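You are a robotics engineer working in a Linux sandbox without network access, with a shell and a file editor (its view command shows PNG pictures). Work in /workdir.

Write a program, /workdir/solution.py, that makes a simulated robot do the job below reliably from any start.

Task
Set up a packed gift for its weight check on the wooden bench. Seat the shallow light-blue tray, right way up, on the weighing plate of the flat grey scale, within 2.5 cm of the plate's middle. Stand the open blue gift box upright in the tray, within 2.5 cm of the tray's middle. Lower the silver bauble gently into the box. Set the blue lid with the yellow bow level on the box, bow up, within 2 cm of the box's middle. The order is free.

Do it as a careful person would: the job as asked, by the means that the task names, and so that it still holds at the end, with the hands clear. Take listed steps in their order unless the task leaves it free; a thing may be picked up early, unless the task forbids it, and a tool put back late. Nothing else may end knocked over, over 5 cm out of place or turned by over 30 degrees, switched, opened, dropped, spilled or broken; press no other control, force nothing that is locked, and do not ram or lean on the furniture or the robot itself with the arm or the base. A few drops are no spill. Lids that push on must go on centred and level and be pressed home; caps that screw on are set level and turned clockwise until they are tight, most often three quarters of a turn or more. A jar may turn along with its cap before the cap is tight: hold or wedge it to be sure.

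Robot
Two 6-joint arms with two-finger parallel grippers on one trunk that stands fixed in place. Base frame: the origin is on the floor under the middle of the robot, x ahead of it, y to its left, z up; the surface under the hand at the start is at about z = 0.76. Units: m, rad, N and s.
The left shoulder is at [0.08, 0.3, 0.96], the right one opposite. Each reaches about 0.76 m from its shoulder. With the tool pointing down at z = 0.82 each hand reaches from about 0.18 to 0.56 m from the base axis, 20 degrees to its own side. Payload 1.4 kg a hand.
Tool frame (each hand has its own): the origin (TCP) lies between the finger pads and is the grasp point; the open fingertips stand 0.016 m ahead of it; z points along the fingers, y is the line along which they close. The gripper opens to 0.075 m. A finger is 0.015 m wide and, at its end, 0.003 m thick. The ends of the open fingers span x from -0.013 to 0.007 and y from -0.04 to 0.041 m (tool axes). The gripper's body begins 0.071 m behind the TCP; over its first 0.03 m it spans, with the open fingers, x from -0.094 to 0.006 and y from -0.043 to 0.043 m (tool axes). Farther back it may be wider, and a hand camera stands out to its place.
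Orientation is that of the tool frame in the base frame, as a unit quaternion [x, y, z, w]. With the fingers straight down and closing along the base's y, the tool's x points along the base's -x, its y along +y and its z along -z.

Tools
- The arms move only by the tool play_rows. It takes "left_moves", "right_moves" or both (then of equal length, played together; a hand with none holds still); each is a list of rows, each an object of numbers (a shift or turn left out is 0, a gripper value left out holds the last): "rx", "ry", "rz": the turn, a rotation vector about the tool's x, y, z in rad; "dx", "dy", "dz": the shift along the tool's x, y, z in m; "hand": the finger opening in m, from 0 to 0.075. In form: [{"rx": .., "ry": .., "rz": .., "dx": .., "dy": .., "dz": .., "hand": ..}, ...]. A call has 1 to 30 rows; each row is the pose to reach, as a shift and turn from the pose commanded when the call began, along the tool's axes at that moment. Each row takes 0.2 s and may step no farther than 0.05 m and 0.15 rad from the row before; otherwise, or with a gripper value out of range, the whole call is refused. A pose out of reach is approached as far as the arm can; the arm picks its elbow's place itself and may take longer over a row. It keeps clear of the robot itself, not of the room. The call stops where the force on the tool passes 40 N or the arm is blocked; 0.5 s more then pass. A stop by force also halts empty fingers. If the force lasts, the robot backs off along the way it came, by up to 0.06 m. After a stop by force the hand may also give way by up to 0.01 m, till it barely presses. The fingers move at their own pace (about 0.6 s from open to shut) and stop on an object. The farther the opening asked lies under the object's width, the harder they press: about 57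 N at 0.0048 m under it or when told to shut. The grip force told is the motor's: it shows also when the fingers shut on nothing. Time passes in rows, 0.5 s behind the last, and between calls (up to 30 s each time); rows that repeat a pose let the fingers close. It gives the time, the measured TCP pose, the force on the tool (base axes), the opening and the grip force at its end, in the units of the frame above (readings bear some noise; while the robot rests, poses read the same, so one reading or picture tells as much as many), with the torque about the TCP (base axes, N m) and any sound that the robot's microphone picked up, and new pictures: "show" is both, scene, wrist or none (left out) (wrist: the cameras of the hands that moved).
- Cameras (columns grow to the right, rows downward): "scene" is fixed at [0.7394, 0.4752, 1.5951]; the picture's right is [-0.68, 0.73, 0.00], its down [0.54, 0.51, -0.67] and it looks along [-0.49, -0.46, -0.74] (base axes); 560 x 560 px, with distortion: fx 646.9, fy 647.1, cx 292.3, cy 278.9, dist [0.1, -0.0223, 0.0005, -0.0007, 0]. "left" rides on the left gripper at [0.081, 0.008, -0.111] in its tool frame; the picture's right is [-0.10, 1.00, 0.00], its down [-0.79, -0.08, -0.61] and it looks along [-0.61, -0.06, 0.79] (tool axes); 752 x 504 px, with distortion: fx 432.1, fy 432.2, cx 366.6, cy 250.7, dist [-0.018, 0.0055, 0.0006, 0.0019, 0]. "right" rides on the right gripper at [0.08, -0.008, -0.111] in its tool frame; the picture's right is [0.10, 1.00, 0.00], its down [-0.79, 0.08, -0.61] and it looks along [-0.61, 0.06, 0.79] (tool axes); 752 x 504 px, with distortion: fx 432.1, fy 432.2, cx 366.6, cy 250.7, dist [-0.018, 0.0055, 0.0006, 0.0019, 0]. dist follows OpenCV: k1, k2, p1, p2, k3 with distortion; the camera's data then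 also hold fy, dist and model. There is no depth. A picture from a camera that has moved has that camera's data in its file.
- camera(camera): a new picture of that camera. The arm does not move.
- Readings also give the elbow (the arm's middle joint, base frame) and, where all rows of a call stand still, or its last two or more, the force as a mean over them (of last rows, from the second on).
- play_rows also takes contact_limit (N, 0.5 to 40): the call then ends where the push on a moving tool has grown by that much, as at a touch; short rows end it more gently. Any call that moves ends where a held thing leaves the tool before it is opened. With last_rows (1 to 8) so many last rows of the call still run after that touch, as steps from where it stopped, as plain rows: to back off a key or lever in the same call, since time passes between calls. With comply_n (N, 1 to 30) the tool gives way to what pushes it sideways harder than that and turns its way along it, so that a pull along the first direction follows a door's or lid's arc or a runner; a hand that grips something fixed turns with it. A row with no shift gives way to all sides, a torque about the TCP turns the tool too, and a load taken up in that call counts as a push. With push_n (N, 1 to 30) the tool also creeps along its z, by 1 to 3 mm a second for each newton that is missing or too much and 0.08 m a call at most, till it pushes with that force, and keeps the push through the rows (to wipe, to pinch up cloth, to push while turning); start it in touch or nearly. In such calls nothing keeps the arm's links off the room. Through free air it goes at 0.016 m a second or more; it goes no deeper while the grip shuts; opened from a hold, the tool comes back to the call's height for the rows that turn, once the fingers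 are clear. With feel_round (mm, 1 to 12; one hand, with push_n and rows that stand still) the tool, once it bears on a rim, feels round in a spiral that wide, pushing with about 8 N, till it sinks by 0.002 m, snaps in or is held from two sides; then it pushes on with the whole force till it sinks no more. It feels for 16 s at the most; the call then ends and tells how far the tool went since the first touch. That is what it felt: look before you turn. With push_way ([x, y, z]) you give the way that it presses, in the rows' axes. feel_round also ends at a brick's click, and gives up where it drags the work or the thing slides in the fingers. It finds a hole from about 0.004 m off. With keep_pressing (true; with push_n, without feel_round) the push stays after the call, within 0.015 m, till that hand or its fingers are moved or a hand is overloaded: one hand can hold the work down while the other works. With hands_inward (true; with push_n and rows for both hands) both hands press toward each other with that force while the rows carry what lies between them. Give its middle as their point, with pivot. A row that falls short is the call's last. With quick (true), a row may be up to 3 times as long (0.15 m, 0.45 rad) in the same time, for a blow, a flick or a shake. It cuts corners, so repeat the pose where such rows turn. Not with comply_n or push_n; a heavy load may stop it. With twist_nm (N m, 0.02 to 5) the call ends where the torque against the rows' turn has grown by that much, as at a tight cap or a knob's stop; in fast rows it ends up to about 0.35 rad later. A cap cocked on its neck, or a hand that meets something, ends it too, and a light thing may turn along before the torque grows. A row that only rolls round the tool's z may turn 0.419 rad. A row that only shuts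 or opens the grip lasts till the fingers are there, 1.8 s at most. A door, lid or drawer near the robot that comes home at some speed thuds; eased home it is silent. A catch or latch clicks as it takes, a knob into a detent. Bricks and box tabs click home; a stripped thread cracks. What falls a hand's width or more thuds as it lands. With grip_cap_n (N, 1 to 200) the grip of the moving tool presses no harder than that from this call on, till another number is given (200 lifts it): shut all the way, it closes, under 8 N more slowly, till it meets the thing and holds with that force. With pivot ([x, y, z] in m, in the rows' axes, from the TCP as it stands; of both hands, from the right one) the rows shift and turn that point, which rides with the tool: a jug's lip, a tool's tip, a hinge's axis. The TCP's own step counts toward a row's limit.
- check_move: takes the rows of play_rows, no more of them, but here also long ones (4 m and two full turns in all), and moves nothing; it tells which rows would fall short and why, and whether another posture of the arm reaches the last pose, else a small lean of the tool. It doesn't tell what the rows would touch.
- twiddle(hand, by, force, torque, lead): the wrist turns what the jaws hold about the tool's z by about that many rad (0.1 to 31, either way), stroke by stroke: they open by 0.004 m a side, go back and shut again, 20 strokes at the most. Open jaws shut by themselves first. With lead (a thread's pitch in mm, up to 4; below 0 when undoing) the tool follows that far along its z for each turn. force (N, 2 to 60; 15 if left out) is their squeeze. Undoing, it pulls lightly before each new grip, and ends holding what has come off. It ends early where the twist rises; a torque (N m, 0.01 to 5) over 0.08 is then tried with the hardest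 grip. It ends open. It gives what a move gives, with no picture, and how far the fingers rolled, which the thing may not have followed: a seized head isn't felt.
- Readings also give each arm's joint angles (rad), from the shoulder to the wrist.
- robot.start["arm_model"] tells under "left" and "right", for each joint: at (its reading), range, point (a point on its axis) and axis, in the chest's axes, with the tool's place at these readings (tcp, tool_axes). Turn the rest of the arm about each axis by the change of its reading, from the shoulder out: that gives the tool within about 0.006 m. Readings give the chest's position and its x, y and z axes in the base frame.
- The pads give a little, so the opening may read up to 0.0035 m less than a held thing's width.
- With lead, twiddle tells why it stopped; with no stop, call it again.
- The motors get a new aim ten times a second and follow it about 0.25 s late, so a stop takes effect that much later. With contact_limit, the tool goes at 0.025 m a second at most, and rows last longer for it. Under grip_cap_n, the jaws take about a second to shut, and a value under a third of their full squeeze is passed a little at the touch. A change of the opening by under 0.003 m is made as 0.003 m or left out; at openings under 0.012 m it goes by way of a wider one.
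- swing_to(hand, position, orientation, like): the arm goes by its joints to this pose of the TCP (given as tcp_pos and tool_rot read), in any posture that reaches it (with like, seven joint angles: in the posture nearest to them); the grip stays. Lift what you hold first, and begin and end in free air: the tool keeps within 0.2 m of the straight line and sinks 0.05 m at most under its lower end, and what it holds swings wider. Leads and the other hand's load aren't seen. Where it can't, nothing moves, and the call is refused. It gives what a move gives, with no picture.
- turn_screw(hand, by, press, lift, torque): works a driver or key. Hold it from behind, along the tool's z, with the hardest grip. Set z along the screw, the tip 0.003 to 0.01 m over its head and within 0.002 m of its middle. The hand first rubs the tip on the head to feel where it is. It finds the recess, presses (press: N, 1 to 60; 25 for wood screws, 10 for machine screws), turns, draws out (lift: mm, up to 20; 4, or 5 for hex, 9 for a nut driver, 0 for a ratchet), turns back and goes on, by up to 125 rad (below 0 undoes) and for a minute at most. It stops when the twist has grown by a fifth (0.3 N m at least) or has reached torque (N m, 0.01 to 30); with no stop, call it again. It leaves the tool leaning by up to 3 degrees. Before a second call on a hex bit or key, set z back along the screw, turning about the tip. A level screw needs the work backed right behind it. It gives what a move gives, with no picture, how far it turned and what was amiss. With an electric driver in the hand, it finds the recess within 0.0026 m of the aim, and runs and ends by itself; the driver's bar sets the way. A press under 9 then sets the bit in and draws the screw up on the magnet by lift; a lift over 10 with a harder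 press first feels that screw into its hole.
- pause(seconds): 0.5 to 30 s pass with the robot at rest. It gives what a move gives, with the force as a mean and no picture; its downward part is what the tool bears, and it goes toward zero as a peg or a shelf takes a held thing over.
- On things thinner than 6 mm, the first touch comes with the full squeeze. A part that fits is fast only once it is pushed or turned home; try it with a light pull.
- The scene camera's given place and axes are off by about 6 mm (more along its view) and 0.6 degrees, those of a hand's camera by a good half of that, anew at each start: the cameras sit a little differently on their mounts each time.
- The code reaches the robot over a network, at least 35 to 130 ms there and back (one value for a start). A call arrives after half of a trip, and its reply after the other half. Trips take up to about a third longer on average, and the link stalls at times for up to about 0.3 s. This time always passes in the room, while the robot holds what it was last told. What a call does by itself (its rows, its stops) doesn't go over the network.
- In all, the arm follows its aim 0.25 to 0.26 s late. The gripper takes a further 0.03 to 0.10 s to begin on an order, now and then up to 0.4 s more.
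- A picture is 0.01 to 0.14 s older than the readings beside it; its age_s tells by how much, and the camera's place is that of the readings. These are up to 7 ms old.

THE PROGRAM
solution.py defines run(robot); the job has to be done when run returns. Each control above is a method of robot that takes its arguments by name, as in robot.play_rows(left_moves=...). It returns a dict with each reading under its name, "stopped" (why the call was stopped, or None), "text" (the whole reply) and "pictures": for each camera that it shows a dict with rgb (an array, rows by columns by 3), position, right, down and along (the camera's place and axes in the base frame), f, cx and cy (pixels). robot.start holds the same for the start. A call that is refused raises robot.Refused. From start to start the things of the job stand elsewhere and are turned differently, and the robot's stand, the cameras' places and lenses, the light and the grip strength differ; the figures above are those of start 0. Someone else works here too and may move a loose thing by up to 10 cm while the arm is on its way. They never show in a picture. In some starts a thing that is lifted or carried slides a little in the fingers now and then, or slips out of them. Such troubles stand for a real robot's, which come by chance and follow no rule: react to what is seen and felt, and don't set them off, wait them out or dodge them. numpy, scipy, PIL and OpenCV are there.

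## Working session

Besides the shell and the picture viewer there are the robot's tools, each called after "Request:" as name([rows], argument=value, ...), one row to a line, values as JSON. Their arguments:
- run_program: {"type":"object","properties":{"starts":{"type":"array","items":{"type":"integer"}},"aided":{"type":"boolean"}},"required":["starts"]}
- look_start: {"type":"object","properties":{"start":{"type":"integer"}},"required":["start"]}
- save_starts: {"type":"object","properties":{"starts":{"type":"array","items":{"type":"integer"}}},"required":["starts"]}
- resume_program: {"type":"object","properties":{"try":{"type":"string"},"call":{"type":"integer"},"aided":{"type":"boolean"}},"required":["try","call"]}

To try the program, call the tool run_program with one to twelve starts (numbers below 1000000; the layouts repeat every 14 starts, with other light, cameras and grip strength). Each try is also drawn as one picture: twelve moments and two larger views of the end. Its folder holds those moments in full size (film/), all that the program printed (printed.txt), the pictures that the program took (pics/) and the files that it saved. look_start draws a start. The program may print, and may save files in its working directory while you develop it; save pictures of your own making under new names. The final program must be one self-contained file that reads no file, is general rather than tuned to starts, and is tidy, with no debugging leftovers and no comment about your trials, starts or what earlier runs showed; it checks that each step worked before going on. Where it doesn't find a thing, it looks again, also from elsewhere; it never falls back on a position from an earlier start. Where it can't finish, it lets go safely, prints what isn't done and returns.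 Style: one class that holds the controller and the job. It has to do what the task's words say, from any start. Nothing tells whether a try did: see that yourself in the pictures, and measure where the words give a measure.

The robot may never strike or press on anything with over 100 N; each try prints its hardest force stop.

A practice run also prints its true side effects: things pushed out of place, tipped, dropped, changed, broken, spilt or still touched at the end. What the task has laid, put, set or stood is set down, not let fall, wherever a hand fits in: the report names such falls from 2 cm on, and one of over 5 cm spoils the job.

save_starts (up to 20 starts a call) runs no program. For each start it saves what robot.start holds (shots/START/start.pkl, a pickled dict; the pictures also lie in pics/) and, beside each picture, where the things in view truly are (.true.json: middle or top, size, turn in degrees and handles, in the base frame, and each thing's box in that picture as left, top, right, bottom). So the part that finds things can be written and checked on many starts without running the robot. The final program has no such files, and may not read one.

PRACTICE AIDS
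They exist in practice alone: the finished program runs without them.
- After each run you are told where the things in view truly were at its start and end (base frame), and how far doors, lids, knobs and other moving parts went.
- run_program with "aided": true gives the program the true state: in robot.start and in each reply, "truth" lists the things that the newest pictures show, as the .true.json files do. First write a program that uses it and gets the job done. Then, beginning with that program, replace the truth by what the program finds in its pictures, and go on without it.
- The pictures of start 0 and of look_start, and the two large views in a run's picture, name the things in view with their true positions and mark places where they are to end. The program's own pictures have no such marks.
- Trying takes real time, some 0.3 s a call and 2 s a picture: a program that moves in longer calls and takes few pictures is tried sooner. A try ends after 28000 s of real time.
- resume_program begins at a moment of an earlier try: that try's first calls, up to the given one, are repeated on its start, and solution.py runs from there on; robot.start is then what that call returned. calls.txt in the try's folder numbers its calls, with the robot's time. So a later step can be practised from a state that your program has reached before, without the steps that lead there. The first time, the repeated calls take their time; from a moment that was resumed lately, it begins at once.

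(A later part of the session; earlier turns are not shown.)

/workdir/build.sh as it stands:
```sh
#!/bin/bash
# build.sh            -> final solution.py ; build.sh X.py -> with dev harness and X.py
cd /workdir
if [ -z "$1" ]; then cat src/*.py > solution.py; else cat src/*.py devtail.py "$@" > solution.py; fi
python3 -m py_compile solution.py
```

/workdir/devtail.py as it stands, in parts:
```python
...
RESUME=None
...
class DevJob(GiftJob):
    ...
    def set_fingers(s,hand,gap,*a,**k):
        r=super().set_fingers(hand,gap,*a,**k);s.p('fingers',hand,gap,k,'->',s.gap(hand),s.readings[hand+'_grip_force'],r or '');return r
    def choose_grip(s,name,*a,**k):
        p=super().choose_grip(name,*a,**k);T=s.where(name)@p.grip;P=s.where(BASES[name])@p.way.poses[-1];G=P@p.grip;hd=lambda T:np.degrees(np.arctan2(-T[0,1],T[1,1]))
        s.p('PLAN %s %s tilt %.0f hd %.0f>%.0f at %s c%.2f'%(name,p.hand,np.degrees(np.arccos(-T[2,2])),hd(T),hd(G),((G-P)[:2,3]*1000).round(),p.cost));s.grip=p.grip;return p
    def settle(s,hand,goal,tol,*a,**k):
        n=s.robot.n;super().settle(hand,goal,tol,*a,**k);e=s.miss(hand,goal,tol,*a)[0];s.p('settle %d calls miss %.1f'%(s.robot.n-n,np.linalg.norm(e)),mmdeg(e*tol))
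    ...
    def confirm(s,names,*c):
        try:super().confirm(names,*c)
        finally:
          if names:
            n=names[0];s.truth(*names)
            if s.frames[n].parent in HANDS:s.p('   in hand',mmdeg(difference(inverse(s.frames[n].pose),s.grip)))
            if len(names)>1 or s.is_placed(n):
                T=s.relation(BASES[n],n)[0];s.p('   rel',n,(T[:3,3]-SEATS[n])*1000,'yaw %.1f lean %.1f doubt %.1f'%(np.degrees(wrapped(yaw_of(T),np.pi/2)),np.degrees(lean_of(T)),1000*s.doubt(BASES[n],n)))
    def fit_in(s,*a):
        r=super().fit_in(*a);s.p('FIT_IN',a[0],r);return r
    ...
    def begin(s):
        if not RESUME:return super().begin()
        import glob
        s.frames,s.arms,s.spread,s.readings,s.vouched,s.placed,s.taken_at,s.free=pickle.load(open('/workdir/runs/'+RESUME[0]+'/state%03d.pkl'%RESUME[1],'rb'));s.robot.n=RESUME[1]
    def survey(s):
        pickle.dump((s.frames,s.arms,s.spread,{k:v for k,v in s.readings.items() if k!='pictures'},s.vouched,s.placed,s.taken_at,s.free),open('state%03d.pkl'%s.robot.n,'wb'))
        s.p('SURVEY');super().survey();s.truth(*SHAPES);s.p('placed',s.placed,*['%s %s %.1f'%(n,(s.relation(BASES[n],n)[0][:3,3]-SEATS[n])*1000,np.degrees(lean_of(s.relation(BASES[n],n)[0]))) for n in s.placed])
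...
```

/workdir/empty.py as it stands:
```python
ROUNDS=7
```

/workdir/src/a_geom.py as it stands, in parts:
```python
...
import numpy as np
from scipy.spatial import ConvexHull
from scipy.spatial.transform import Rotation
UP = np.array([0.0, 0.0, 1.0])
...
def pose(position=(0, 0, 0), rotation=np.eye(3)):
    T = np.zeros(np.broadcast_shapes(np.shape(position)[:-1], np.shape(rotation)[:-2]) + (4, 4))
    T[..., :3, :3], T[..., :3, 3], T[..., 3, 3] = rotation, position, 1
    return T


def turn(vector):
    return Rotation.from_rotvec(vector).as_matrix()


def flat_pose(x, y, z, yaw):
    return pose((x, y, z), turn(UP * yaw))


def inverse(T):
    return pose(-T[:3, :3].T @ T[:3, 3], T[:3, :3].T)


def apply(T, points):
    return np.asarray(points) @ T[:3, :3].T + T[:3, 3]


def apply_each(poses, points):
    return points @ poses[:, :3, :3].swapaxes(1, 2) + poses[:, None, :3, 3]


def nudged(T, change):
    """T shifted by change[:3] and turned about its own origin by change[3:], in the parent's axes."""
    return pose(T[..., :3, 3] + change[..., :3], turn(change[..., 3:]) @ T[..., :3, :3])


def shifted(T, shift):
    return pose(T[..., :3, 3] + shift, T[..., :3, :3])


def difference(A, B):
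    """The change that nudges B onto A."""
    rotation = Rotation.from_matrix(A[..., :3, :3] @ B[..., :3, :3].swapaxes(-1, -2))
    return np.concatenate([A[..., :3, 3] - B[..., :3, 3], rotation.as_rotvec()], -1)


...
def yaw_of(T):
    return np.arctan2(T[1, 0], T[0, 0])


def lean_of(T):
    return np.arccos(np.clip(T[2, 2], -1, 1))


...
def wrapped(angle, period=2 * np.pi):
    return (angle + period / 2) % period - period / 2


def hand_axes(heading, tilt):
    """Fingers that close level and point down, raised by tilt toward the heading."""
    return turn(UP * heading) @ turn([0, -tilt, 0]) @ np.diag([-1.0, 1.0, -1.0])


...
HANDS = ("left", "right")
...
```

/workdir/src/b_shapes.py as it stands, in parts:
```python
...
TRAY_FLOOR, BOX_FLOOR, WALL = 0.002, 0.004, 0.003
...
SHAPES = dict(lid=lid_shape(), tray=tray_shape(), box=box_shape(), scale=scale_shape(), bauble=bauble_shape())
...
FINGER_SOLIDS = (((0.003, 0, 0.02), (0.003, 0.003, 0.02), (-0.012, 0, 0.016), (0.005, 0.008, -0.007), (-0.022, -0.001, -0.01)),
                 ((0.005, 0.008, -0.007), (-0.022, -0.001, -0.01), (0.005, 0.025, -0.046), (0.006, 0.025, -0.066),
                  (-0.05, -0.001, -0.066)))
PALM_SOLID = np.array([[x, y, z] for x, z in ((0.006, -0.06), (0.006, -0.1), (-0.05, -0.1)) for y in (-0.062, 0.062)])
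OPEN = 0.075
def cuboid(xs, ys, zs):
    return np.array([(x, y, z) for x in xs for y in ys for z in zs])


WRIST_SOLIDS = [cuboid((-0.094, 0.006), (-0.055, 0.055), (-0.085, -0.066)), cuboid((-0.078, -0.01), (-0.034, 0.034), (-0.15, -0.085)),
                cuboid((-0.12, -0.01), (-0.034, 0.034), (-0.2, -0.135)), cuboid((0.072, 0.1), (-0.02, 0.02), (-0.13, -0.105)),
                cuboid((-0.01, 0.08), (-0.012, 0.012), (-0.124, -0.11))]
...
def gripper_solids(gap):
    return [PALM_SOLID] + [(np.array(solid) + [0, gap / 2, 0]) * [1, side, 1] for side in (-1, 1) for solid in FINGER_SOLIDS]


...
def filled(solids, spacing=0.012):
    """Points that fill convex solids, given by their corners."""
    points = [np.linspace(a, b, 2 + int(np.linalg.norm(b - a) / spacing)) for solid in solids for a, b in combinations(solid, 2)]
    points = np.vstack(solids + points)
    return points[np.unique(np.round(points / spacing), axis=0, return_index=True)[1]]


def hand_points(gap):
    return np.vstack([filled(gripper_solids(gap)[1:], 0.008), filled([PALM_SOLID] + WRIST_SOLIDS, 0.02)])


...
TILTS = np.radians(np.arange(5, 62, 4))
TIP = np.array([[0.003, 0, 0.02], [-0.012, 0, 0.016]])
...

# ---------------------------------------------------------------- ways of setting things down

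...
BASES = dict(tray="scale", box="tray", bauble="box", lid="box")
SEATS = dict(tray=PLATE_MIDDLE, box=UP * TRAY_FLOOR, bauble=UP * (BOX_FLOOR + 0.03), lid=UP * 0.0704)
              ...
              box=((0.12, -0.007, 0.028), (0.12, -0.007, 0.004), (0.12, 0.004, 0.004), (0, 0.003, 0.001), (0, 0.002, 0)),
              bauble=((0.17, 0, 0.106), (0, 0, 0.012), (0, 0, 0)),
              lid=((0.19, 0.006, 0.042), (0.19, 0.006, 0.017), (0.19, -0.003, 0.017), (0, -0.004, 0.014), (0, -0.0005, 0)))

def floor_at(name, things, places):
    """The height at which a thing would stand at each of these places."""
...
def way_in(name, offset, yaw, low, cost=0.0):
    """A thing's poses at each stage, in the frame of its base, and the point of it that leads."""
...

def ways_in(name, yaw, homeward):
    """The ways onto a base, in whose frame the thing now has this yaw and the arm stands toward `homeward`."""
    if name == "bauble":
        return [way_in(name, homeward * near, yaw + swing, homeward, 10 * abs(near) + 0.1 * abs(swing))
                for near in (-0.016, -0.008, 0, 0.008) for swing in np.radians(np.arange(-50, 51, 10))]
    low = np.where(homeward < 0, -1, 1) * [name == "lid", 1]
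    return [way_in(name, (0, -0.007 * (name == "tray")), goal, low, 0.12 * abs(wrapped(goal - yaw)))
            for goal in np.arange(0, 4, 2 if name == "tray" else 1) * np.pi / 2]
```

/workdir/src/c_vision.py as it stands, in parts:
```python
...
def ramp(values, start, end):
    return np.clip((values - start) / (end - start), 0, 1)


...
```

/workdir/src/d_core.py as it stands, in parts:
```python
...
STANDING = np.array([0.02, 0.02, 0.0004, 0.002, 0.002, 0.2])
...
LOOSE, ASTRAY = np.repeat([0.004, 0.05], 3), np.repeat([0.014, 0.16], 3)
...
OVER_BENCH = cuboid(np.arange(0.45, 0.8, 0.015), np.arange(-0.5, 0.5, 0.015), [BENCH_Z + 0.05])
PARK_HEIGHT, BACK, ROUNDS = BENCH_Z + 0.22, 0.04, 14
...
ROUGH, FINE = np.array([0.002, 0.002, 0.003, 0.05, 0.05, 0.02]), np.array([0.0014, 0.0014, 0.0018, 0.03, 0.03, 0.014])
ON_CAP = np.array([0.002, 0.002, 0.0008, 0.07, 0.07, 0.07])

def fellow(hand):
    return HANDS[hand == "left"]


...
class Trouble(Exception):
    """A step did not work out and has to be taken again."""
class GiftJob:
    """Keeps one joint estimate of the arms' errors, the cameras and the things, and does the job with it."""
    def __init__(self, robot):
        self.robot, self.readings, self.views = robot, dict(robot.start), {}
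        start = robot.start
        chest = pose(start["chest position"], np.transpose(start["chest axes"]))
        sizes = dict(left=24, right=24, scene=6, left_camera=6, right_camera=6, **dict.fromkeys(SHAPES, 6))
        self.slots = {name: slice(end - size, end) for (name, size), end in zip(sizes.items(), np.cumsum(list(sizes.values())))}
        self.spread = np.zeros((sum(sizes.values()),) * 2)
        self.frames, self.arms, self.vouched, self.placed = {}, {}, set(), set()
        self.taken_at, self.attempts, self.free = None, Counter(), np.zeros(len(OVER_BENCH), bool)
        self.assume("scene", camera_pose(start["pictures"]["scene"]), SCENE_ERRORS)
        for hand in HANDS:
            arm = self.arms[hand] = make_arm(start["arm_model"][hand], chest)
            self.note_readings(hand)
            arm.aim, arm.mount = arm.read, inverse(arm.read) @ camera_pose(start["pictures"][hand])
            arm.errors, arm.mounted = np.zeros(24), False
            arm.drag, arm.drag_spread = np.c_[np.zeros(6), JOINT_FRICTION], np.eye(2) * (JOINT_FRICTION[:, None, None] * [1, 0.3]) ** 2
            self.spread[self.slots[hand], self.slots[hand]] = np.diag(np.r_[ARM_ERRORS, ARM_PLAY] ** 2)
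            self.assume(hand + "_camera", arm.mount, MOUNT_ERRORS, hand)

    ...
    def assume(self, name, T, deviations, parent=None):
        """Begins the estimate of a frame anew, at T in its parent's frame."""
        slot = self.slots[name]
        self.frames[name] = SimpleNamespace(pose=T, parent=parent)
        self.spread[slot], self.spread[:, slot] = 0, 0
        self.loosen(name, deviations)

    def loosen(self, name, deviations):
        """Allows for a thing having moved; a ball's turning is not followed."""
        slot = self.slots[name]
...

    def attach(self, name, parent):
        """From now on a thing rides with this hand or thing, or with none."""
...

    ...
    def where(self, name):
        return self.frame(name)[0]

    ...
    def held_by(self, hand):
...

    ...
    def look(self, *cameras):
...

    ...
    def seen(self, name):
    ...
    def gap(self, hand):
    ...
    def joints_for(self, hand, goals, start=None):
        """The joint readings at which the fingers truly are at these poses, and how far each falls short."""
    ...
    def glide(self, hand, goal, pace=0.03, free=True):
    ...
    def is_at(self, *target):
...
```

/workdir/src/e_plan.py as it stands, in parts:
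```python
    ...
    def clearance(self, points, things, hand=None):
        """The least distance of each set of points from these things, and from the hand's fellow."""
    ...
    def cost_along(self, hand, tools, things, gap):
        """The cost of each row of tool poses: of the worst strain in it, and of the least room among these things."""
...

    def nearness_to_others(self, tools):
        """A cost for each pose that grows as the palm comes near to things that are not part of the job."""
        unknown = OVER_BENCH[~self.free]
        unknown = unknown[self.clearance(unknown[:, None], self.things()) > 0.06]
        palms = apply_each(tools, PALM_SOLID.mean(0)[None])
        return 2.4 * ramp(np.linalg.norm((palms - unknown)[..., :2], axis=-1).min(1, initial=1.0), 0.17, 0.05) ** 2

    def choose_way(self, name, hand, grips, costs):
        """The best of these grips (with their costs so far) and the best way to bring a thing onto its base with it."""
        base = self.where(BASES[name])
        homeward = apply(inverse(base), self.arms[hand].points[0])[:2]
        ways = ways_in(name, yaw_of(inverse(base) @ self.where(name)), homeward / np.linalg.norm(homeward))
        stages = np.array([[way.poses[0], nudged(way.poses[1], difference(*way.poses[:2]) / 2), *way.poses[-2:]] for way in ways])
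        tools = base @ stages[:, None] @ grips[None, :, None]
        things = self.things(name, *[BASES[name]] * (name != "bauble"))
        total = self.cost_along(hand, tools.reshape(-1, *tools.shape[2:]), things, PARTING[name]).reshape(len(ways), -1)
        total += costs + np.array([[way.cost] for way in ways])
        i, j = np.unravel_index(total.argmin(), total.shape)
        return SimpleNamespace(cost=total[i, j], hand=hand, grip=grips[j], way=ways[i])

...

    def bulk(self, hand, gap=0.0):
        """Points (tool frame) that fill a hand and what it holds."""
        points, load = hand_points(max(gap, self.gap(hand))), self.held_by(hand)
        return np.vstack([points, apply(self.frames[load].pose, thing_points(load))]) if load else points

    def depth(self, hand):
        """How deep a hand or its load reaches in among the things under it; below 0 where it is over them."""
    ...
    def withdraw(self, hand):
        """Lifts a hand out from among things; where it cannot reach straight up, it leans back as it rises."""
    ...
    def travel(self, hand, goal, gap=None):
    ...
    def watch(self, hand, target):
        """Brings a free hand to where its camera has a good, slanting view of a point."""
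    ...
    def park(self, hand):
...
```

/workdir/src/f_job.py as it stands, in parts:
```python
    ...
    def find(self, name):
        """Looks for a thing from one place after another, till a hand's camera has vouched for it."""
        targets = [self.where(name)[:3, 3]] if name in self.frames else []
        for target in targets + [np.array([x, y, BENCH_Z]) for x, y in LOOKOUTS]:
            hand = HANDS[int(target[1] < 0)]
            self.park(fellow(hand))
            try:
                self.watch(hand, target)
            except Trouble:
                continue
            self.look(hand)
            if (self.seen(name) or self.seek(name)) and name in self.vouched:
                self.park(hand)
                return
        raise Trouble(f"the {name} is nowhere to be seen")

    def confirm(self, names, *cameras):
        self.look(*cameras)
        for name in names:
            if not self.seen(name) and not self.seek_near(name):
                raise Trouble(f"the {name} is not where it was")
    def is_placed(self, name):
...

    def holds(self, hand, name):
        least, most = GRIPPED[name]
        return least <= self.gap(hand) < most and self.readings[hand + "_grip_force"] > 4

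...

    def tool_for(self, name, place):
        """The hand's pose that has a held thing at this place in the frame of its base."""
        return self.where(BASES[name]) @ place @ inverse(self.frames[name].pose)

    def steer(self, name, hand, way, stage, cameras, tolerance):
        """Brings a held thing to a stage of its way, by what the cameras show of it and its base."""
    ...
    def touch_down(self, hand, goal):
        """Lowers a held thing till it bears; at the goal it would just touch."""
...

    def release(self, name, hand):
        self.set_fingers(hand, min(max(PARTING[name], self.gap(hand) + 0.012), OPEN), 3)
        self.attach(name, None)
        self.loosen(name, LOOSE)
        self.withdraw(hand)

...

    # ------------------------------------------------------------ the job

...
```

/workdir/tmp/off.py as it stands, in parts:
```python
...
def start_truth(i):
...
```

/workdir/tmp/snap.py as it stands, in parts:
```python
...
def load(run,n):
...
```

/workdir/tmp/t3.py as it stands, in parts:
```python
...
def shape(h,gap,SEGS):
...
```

```bash
cd /workdir
python3 - <<'EOF'
def sub(path, a, b, count=1):
    s=open(path).read(); assert a in s, (path, a); open(path,'w').write(s.replace(a,b,count))
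def between(path,a,b,new):
    s=open(path).read(); i=s.index(a); j=s.index(b,i) if b else len(s); open(path,'w').write(s[:i]+new+s[j:])
B='src/b_shapes.py'
sub(B,'''(0.005, 0.025, -0.046), (0.006, 0.025, -0.066),''','''(0.005, 0.024, -0.046), (0.006, 0.024, -0.066),''')
sub(B,'''for x, z in ((0.006, -0.06), (0.006, -0.1), (-0.05, -0.1)) for y in (-0.062, 0.062)])''','''for x, z in ((0.006, -0.06), (0.006, -0.11), (-0.05, -0.1)) for y in (-0.045, 0.045)])''')
sub(B,'''cuboid((-0.094, 0.006), (-0.055, 0.055), (-0.085, -0.066))''','''cuboid((-0.094, 0.006), (-0.045, 0.045), (-0.085, -0.066))''')
sub(B,'''np.vstack([filled(gripper_solids(gap)[1:], 0.008), filled([PALM_SOLID] + WRIST_SOLIDS, 0.02)])''','''np.vstack([filled(gripper_solids(gap), 0.008), filled(WRIST_SOLIDS, 0.02)])''')
between(B,'CAP = np.array','# ---------------------------------------------------------------- ways of setting','''HEADINGS = np.radians(np.arange(0, 360, 10))


def pinch(x, y, z, heading, tilt):
    """The tool's pose with the lower end of its fingertips at a place."""
    axes = hand_axes(heading, tilt)
    tip = TIP @ axes.T
    return pose(np.array([x, y, z]) - np.r_[(axes @ [-0.004, 0, 0.013])[:2], tip[:, 2].min()], axes)


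def wall_grips(name, low):
    half = SHAPES[name].half - WALL / 2
    return [(pinch(*(normal[:2] * half + way * shift * along[:2]), low, np.arctan2(way * along[1], way * along[0]), tilt),
             tilt + 12 * abs(shift))
            for normal, along in SIDES for way in (-1, 1) for shift in (-0.03, -0.015, 0, 0.015, 0.03) for tilt in TILTS]


def bow_grips():
    return [(pinch(0, 0, 0.032, heading, tilt), tilt) for heading in (0, np.pi) for tilt in TILTS]


def round_grips(place, point, cost):
    """Grips from all sides that have a point of the pads (tool frame) at a place (the heading along x)."""
    return [(flat_pose(0, 0, 0, heading) @ pose(place, hand_axes(0, tilt)) @ pose(-np.array(point)), tilt + cost)
            for heading in HEADINGS for tilt in TILTS]


def make_hold(grips, opening, widths, parting, rise, squeeze, delicate=False):
    """Tool poses (in the thing's frame) with their costs, the fingers' gap before and during the hold and how much
    it widens after, the height to come down from, and the grip force."""
    poses, costs = (np.array(column) for column in zip(*grips))
    return SimpleNamespace(poses=poses, costs=costs, opening=opening, widths=widths, parting=parting, rise=rise,
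                           squeeze=squeeze, delicate=delicate)


# A hold round the bauble's ball is the surer one. Held by its cap it reaches farther into a box that stands far off.
HOLDS = dict(
    tray=[make_hold(wall_grips("tray", TRAY_FLOOR + 0.001), 0.024, (0.0002, 0.009), 0.012, 0.025, 25)],
    box=[make_hold(wall_grips("box", SHAPES["box"].height - 0.028), 0.036, (0.0002, 0.009), 0.019, 0.042, 25)],
    lid=[make_hold(bow_grips(), 0.046, (0.01, 0.026), 0.019, 0.03, 25)],
    bauble=[make_hold(round_grips((0, 0, 0), (-0.004, 0, 0.008), 0), OPEN, (0.05, 0.062), 0.0065, 0.042, 12),
            make_hold(round_grips((-0.0012, 0, 0.0319), (0.005, 0, 0.017), 4), 0.036, (0.009, 0.02), 0.012, 0.028, 15, True)])


''')
sub(B,'''              bauble=((0.17, 0, 0.106), (0, 0, 0.012), (0, 0, 0)),
''','')
between(B,'def ways_in(',None,'''def way_down(yaw, away, offset, lean, short):
    """The bauble's poses on its way down the box. It ends `short` of the floor where the hand cannot go deeper."""
    stages = ((lean + 0.17, -0.008, 0.106), (lean, offset, short + 0.035), (lean, offset, short))
    poses = [pose(SEATS["bauble"] + away * out + UP * lift, turn(np.cross(away, UP) * angle) @ turn(UP * yaw))
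             for angle, out, lift in stages]
    return SimpleNamespace(poses=np.array(poses), lead=UP * 0.03, cost=12 * abs(offset) + 2 * abs(lean) + 200 * short)


def ways_in(name, yaw, homeward):
    """The ways onto a base, in whose frame the thing now has this yaw and the arm stands toward `homeward`."""
    if name == "bauble":
        away = min((normal for normal, _ in SIDES), key=lambda normal: normal[:2] @ homeward)
        return [way_down(goal, away, offset, lean, short) for goal in HEADINGS if abs(wrapped(goal - yaw)) < 1.0
                for offset in (-0.008, 0, 0.008, 0.016, 0.024) for lean in (-0.21, -0.14, -0.07, 0, 0.07, 0.14)
                for short in (0, 0.012, 0.024, 0.036)]
    low = np.where(homeward < 0, -1, 1) * [name == "lid", 1]
    return [way_in(name, (0, -0.007 * (name == "tray")), goal, low, 0.12 * abs(wrapped(goal - yaw)))
            for goal in np.arange(0, 4, 2 if name == "tray" else 1) * np.pi / 2]
''')
E='src/e_plan.py'
between(E,'    def choose_way(self','    def bulk(','''    def choose_way(self, name, hand, hold, grips, costs):
        """The best of these grips (with their costs so far) and the best way to bring a thing onto its base with it."""
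        base = self.where(BASES[name])
        homeward = apply(inverse(base), self.arms[hand].points[0])[:2]
        ways = ways_in(name, yaw_of(inverse(base) @ self.where(name)), homeward)
        stages = np.array([[*way.poses[:-3:-1], way.poses[0], nudged(way.poses[1], difference(*way.poses[:2]) / 2)] for way in ways])
        tools = base @ stages[:, None] @ grips[None, :, None]
        things = self.things(name, *[BASES[name]] * (name != "bauble"))
        total = self.cost_along(hand, tools.reshape(-1, *tools.shape[2:]), things, hold.widths[1]).reshape(len(ways), -1)
        total += costs + np.array([[way.cost] for way in ways])
        i, j = np.unravel_index(total.argmin(), total.shape)
        return SimpleNamespace(cost=total[i, j], hand=hand, hold=hold, grip=grips[j], way=ways[i])

    def choose_grip(self, name):
        """The best hand, grip and way for bringing a thing to its place. A delicate hold needs a thing to stand as it stood."""
        plans = []
        for hand, hold in product(HANDS, HOLDS[name]):
            if hold.delicate and name in self.handled:
                continue
            tools = self.where(name) @ hold.poses
            raised = shifted(tools, UP * hold.rise)
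            costs = self.cost_along(hand, np.stack([tools, raised, raised @ pose((0, 0, -BACK))], 1), self.things(name), hold.opening)
            costs += hold.costs + 0.3 * self.attempts[name, hand] + (name == "bauble") * self.nearness_to_others(tools)
            chosen = np.argsort(costs)[:min(np.isfinite(costs).sum(), 2 if name == "bauble" else len(costs))]
            if len(chosen):
                plans.append(self.choose_way(name, hand, hold, hold.poses[chosen], costs[chosen]))
        if not any(np.isfinite(plan.cost) for plan in plans):
            raise Trouble(f"no hand can bring the {name} to its place")
        return min(plans, key=lambda plan: plan.cost)

''')
D='src/d_core.py'
sub(D,'''        self.frames, self.arms, self.vouched, self.placed = {}, {}, set(), set()
        self.taken_at, self.attempts, self.free = None, Counter(), np.zeros(len(OVER_BENCH), bool)
''','''        self.frames, self.arms, self.vouched, self.handled, self.placed = {}, {}, set(), set(), set()
        self.hold, self.taken_at, self.attempts, self.free = None, None, Counter(), np.zeros(len(OVER_BENCH), bool)
''')
F='src/f_job.py'
sub(F,'''                self.park(hand)
                return
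        raise Trouble(f"the {name} is nowhere to be seen")
''','''                self.park(hand)
                return
        if name != "bauble" or name not in self.handled or not self.is_placed(name):
            raise Trouble(f"the {name} is nowhere to be seen")
        # It left the fingers over the box and has not come out of it: the walls hide it.
        self.vouched.add(name)
        self.park(hand)
''')
between(F,'    def holds(self','    def tool_for(','''    def holds(self, hand):
        least, most = self.hold.widths
        return least <= self.gap(hand) < most and self.readings[hand + "_grip_force"] > 4

    def pick(self, name, hand, hold, grip):
        def above(rise, back=0.0):
            return shifted(self.where(name) @ grip @ pose((0, 0, -back)), UP * rise)

        self.travel(hand, above(hold.rise, BACK), hold.opening)
        self.confirm([name], "scene", hand)
        last = (self.creep, ON_CAP) if hold.delicate else (self.settle, FINE)
        for rise, approach, tolerance in ((hold.rise, self.settle, ROUGH), (0.0, *last)):
            for _ in range(3):
                if not np.isfinite(self.cost_along(hand, above(rise)[None, None], self.things(name), hold.opening)[0]):
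                    raise Trouble(f"the {hand} hand cannot get at the {name}")
                approach(hand, above(rise), tolerance)
                self.confirm([name], "scene", hand)
                if self.is_at(hand, above(rise), tolerance):
                    break
            else:
                raise Trouble(f"the {hand} hand does not come to the {name}")
        self.hold, self.taken_at = hold, self.where(hand)
        self.handled.add(name)
        if name == "bauble":
            self.set_fingers(hand, 0.0, 10, grip_cap_n=7)
        self.set_fingers(hand, 0.0, 6, grip_cap_n=hold.squeeze)
        self.loosen(name, LOOSE)
        self.attach(name, hand)
        if name == "bauble":
            self.frames[name].pose[:3, :3] = grip[:3, :3].T
        if not self.holds(hand):
            raise Trouble(f"the {hand} hand did not get hold of the {name}")
        self.glide(hand, shifted(self.where(hand), UP * 0.02), 0.012)
        self.loosen(name, LOOSE)
        self.confirm([name], "scene", hand)

''')
between(F,'    def release(self','    # ------------------------------------------------------------ the job','''    def release(self, name, hand, way_out=()):
        self.set_fingers(hand, min(self.gap(hand) + self.hold.parting, OPEN), 3)
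        self.attach(name, None)
        self.loosen(name, LOOSE)
        for goal in way_out:
            self.glide(hand, goal, 0.012)
        self.withdraw(hand)

    def bring(self, name):
        plan = self.choose_grip(name)
        hand, base, close_fit = plan.hand, BASES[name], name in ("box", "lid")
        self.attempts[name, hand] += 1
        self.pick(name, hand, plan.hold, plan.grip)
        plan = self.choose_way(name, hand, plan.hold, inverse(self.frames[name].pose)[None], 0.0)
        if not np.isfinite(plan.cost):
            raise Trouble(f"the {name} hangs so that it cannot be brought to its place")
        way, cameras = plan.way, ("scene", hand)
        self.travel(hand, self.tool_for(name, way.poses[0]))
        self.loosen(name, LOOSE / 2)
        self.look(*cameras)
        if close_fit or not self.seen(name) or not self.seen(base):
            self.watch(fellow(hand), apply(self.where(base), SEATS[name]))
            cameras = ("scene", fellow(hand))
            self.confirm([name, base], *cameras)
        for _ in range(3):
            self.steer(name, hand, way, 0, cameras, ROUGH)
            self.steer(name, hand, way, 1, cameras, ROUGH if name == "tray" else FINE)
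            if not close_fit or self.fit_in(name, hand, way, cameras):
                break
        else:
            raise Trouble(f"the {name} does not go in")
        self.touch_down(hand, self.tool_for(name, way.poses[-1]))
        self.release(name, hand, self.tool_for(name, way.poses[1::-1]) if name == "bauble" else ())
        if name == "bauble":
            self.drop_estimate(name)
        self.look(*cameras)

    def drop_estimate(self, name):
        """Takes it that a thing has come to stand on what is under it."""
        T = self.where(name)
        floor = floor_at(name, self.things(name), T[None, :3, 3])[0] + SHAPES[name].radius
        self.assume(name, flat_pose(*T[:2, 3], floor, yaw_of(T)), 2 * LOOSE)

    def let_go(self, hand):
        """Sets down what a hand still holds: where it was taken up if there is a way there, else where it is."""
        name = self.held_by(hand)
        if name and self.holds(hand):
            with suppress(Trouble):
                self.park(fellow(hand))
                self.travel(hand, shifted(self.taken_at, UP * self.hold.rise))
            self.touch_down(hand, shifted(self.where(hand), UP * min(self.depth(hand), 0)))
            self.release(name, hand)
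        elif name:
            self.release(name, hand)
            self.drop_estimate(name)
            self.vouched.discard(name)

''')
sub('devtail.py',"s.p('PLAN %s %s tilt %.0f hd %.0f>%.0f at %s c%.2f'%(name,p.hand,np.degrees(np.arccos(-T[2,2])),hd(T),hd(G),((G-P)[:2,3]*1000).round(),p.cost))",
 "s.p('PLAN %s%s %s tilt %.0f>%.0f hd %.0f>%.0f at %s seat %s c%.2f'%(name,'(cap)'*p.hold.delicate,p.hand,np.degrees(np.arccos(-T[2,2])),np.degrees(np.arccos(-G[2,2])),hd(T),hd(G),((G-P)[:2,3]*1000).round(),((p.way.poses[-1][:3,3]-SEATS[name])*1000).round(),p.cost))")
sub('devtail.py','''    def settle(s,''','''    def choose_way(s,name,hand,hold,grips,costs):
        p=super().choose_way(name,hand,hold,grips,costs)
        if np.ndim(costs)==0:G=s.where(BASES[name])@p.way.poses[-1]@p.grip;s.p('WAY tilt %.0f hd %.0f seat %s c%.2f'%(np.degrees(np.arccos(-G[2,2])),np.degrees(np.arctan2(-G[0,1],G[1,1])),((p.way.poses[-1][:3,3]-SEATS[name])*1000).round(),p.cost))
        return p
    def settle(s,''')
sub('devtail.py','s.placed,s.taken_at,s.free=pickle','s.placed,s.taken_at,s.free,*more=pickle')
sub('devtail.py',";s.robot.n=RESUME[1]",";s.robot.n=RESUME[1]\n        if more:s.hold,s.handled=more")
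sub('devtail.py','s.placed,s.taken_at,s.free),open','s.placed,s.taken_at,s.free,s.hold,s.handled),open')
EOF
cat > tmp/t13.py <<'EOF'
exec(open('/workdir/tmp/off.py').read())
def desc(j,n,p):
    T=j.where(n)@p.grip;P=j.where(BASES[n])@p.way.poses[-1];G=P@p.grip
    hd=lambda T:np.degrees(np.arctan2(-T[0,1],T[1,1]));tl=lambda T:np.degrees(np.arccos(-T[2,2]))
    el=[j.joints_for(p.hand,X,j.arms[p.hand].at)[0][2] for X in (T,shifted(T,UP*p.hold.rise),j.where(BASES[n])@p.way.poses[0]@p.grip,G)]
    cl=lambda X,g:1000*j.clearance(apply(X,hand_points(g)),j.things(n))
    x=' seat %s room %.0f/%.0f'%(((P[:3,3]-apply(j.where('box'),SEATS[n]))*1000).round().astype(int),cl(T,p.hold.opening),cl(G,p.hold.widths[1])) if n=='bauble' else ''
    return '%s %s t%.0f>%.0f hd %.0f>%.0f%s el %.2f c%.2f|'%('cap' if p.hold.delicate else n,p.hand[0],tl(T),tl(G),hd(T),hd(G),x,min(el),p.cost)
for i in (map(int,sys.argv[1:]) if sys.argv[1:] else range(14)):
    s=pickle.load(open(f'/workdir/shots/{i}/start.pkl','rb'));j=GiftJob(SimpleNamespace(start=s));TP=start_truth(i)
    for n,T in TP.items():j.assume(n,T,STANDING)
    d=OVER_BENCH-TP['scale'][:3,3]-[0.042,0.371,0];j.free=np.hypot(d[:,0]/0.085,d[:,1]/0.1)>1
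    out='';t=time.time()
    for n,base in BASES.items():
        B=j.where(base)
        try:
            p=j.choose_grip(n);out+=desc(j,n,p) if n=='bauble' or len(sys.argv)>14 else ''
            if p.hold.delicate:
                j.handled.add(n)
                try:out+=desc(j,n,j.choose_grip(n))
                except Trouble as e:out+=str(e)
            j.assume(n,B@p.way.poses[-1],STANDING)
        except Trouble as e:out+=str(e)+'|';j.assume(n,B@pose(SEATS[n]),STANDING)
    print(i,'%.1f'%(time.time()-t),out,flush=True)
EOF
timeout 570 python3 tmp/t13.py
```

```text
0 21.9 cap l t29>29 hd -3>-30 seat [0 0 0] room 25/28 el 1.05 c4.64|bauble l t29>30 hd -73>-90 seat [8 0 0] room 24/6 el 0.77 c5.23|
1 7.9 bauble l t33>37 hd 26>-0 seat [8 0 0] room 26/7 el 0.86 c4.12|
2 31.9 bauble l t25>33 hd 13>-0 seat [0 0 0] room 25/7 el 0.91 c4.01|
3 10.9 cap l t45>45 hd 33>-10 seat [8 0 0] room 36/23 el 0.93 c5.33|bauble l t41>45 hd 33>-0 seat [24  0  0] room 26/6 el 0.68 c5.51|
4 12.6 cap l t57>53 hd 15>-10 seat [8 0 0] room 46/15 el 0.79 c6.83|bauble l t49>57 hd 5>-0 seat [ 8  0 36] room 44/5 el 0.80 c12.94|
5 9.0 cap l t45>49 hd 15>-0 seat [8 0 0] room 29/20 el 0.83 c5.55|bauble l t41>49 hd -5>0 seat [24  0 12] room 24/7 el 0.64 c8.62|
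6 16.2 cap r t57>53 hd 40>-0 seat [16  0  0] room 20/22 el 0.96 c5.75|bauble l t25>33 hd -70>-20 seat [-8  0 36] room 25/7 el 0.84 c11.28|
7 27.0 cap l t45>45 hd -1>-0 seat [8 0 0] room 28/26 el 0.81 c5.16|bauble l t45>41 hd -31>-0 seat [16  0  0] room 17/7 el 0.79 c5.47|
8 14.1 bauble l t29>29 hd 15>-0 seat [0 0 0] room 27/7 el 1.02 c3.79|
9 13.9 cap l t53>53 hd 22>-0 seat [16  0  0] room 35/21 el 0.90 c5.63|bauble l t49>49 hd 12>-0 seat [ 8  0 24] room 33/7 el 0.83 c9.47|
10 10.7 cap l t57>53 hd 24>-10 seat [8 0 0] room 34/15 el 0.79 c6.87|bauble l t49>57 hd 14>-0 seat [ 8  0 36] room 48/5 el 0.75 c13.01|
11 18.4 bauble l t29>33 hd 8>0 seat [0 0 0] room 24/7 el 0.90 c3.95|
12 23.5 bauble l t33>33 hd 17>-0 seat [0 0 0] room 37/7 el 0.91 c4.01|
13 16.7 bauble l t49>41 hd 9>0 seat [16  0  0] room 32/7 el 0.91 c4.79|
```

```bash
cd /workdir; python3 - <<'EOF'
def sub(path, a, b, count=1):
    s=open(path).read(); assert a in s, (path, a); open(path,'w').write(s.replace(a,b,count))
def between(path,a,b,new):
    s=open(path).read(); i=s.index(a); j=s.index(b,i) if b else len(s); open(path,'w').write(s[:i]+new+s[j:])
between('src/e_plan.py','    def nearness_to_others','    def choose_way(','''    def nearness_to_others(self, tools):
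        """A cost for each pose that grows as the hand comes near to things that are not part of the job."""
        unknown = OVER_BENCH[~self.free]
        unknown = unknown[self.clearance(unknown[:, None], self.things()) > 0.06]
        distances = KDTree(unknown[:, :2]).query(apply_each(tools, np.vstack(gripper_solids(OPEN) + WRIST_SOLIDS))[..., :2])[0]
        return 7 * ramp(distances.min(1), 0.12, 0) ** 3

''')
sub('src/a_geom.py','import ConvexHull','import ConvexHull, KDTree')
sub('src/b_shapes.py','(0.005, 0, 0.017), 4)','(0.005, 0, 0.017), 8)')
sub('src/b_shapes.py','200 * short','500 * short')
EOF
python3 -c "
from scipy.spatial import KDTree;import numpy as np
print(KDTree(np.zeros((0,2))).query(np.zeros((2,3,2)))[0])"; timeout 500 python3 tmp/t13.py 0 3 4 5 6 7 9 10 13 1;  python3 tmp/t23.py 014_start4 014_start10 014_start3 013_start5 013_start9 021_start0 021_start7
```

```text
[[inf inf inf]
 [inf inf inf]]
0 13.1 bauble l t25>25 hd -43>0 seat [0 0 0] room 10/7 el 0.90 c6.12|
3 12.2 bauble l t49>45 hd 23>0 seat [24  0  0] room 32/6 el 0.68 c6.76|
4 10.5 cap l t57>53 hd 25>-10 seat [8 0 0] room 24/15 el 0.75 c11.36|bauble l t49>57 hd 15>-0 seat [ 8  0 36] room 40/5 el 0.64 c24.55|
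5 8.8 cap l t45>49 hd 5>0 seat [8 0 0] room 38/20 el 0.83 c9.75|bauble l t41>49 hd 5>0 seat [24  0 12] room 21/7 el 0.64 c12.40|
6 16.0 cap r t57>53 hd 40>-0 seat [16  0  0] room 20/22 el 0.96 c9.75|bauble l t25>33 hd -60>-10 seat [-8  0 36] room 21/9 el 0.80 c21.68|
7 17.7 bauble l t45>41 hd -21>-0 seat [16  0  0] room 15/7 el 0.88 c5.83|
9 13.1 cap l t53>53 hd 22>-0 seat [16  0  0] room 35/21 el 0.90 c10.06|bauble l t49>49 hd 12>-0 seat [ 8  0 24] room 33/7 el 0.83 c17.24|
10 10.8 cap l t57>53 hd 24>-10 seat [8 0 0] room 34/15 el 0.79 c11.74|bauble l t49>57 hd 14>-0 seat [ 8  0 36] room 48/5 el 0.75 c25.03|
13 15.6 bauble l t49>41 hd 9>0 seat [16  0  0] room 32/7 el 0.91 c5.37|
1 10.8 bauble l t33>37 hd 6>0 seat [8 0 0] room 36/7 el 0.86 c4.68|
014_start4 bauble | l t61 hd18 c12.39 n0.65
014_start10 bauble | l t57 hd21 c10.72 n0.81
014_start3 bauble | l t49 hd29 c9.66 n0.38
013_start5 bauble | l t45 hd11 c10.42 n0.58
013_start9 bauble | l t53 hd22 c10.01 n0.55
021_start0 bauble | l t21 hd-40 c6.48 n0.61
021_start7 bauble | l t49 hd-20 c6.47 n0.55
```

```bash
cd /workdir; python3 - <<'EOF'
def sub(path, a, b, count=1):
    s=open(path).read(); assert a in s, (path, a); open(path,'w').write(s.replace(a,b,count))
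def between(path,a,b,new):
    s=open(path).read(); i=s.index(a); j=s.index(b,i) if b else len(s); open(path,'w').write(s[:i]+new+s[j:])
between('src/b_shapes.py','def way_down(',None,'''def ways_in(name, yaw, homeward):
    """The ways onto a base, in whose frame the thing now has this yaw and the arm stands toward `homeward`."""
    low = np.where(homeward < 0, -1, 1) * [name == "lid", 1]
    return [way_in(name, (0, -0.007 * (name == "tray")), goal, low, 0.12 * abs(wrapped(goal - yaw)))
            for goal in np.arange(0, 4, 2 if name == "tray" else 1) * np.pi / 2]


def ways_down(grip, homeward):
    """The bauble's ways down the box. They end `short` of its floor only where the hand cannot go deeper."""
    away = min((normal for normal, _ in SIDES), key=lambda normal: normal[:2] @ homeward)
    ways = []
    for swing, tilt in product(np.radians([-20, -10, 0, 10, 20]), TILTS[3:]):
        high, low = (hand_axes(np.arctan2(away[1], away[0]) + swing, tilt + more) @ grip[:3, :3].T for more in (0.17, 0))
        for offset, short in product((-0.008, 0, 0.008, 0.016, 0.024), (0, 0.008, 0.016, 0.026, 0.036)):
            places = SEATS["bauble"] + np.outer([-0.008, offset, offset], away) + np.outer([0.106, short + 0.035, short], UP)
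            ways.append(SimpleNamespace(poses=pose(places, np.array([high, low, low])), lead=UP * 0.03,
                                        cost=12 * abs(offset) + 2 * lean_of(low) + 500 * short))
    return ways
''')
E='src/e_plan.py'
sub(E,'''        ways = ways_in(name, yaw_of(inverse(base) @ self.where(name)), homeward)
''','''        ways = ways_down(grips[0], homeward) if name == "bauble" else ways_in(name, yaw_of(inverse(base) @ self.where(name)), homeward)
''')
sub(E,'2 if name == "bauble" else len(costs)','1 if name == "bauble" else len(costs)')
sub('src/f_job.py','''        if name == "bauble":
            self.frames[name].pose[:3, :3] = grip[:3, :3].T
''','')
EOF
timeout 570 python3 tmp/t13.py; ./build.sh empty.py
```

```text
0 14.1 bauble l t21>25 hd -43>0 seat [0 0 0] room 11/7 el 0.80 c6.25|
1 10.5 bauble l t29>37 hd 6>0 seat [8 0 0] room 36/7 el 0.86 c4.81|
2 22.8 bauble l t25>33 hd 13>-0 seat [0 0 0] room 25/7 el 0.91 c4.26|
3 9.3 bauble l t49>45 hd 23>0 seat [24  0  0] room 32/6 el 0.68 c6.76|
4 6.7 cap l t57>53 hd 25>-20 seat [8 0 0] room 24/14 el 0.75 c11.45|bauble l t49>61 hd 15>0 seat [24  0 36] room 40/7 el 0.64 c24.37|
5 10.7 cap l t41>49 hd 5>-10 seat [16  0  0] room 39/19 el 0.90 c9.89|bauble l t37>49 hd 5>0 seat [24  0  8] room 22/5 el 0.65 c10.66|
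6 14.3 bauble l t25>37 hd -70>-0 seat [8 0 0] room 25/7 el 0.86 c4.30|
7 10.1 bauble l t45>41 hd -21>0 seat [16  0  0] room 15/7 el 0.88 c5.83|
8 14.7 bauble l t29>29 hd 15>-0 seat [0 0 0] room 27/7 el 1.02 c4.09|
9 9.1 cap l t53>53 hd 22>-0 seat [16  0  0] room 35/21 el 0.90 c10.06|bauble l t49>49 hd 12>-0 seat [24  0  8] room 33/5 el 0.64 c11.15|
10 6.6 cap l t61>53 hd 24>-20 seat [8 0 0] room 30/14 el 0.84 c11.91|bauble l t49>61 hd 14>-0 seat [24  0 36] room 48/7 el 0.75 c24.85|
11 16.4 bauble l t29>33 hd 8>0 seat [0 0 0] room 24/7 el 0.90 c4.17|
12 18.2 bauble l t33>33 hd 17>0 seat [0 0 0] room 37/7 el 0.91 c4.56|
13 11.9 bauble l t49>41 hd 9>-0 seat [16  0  0] room 32/7 el 0.91 c5.37|
```

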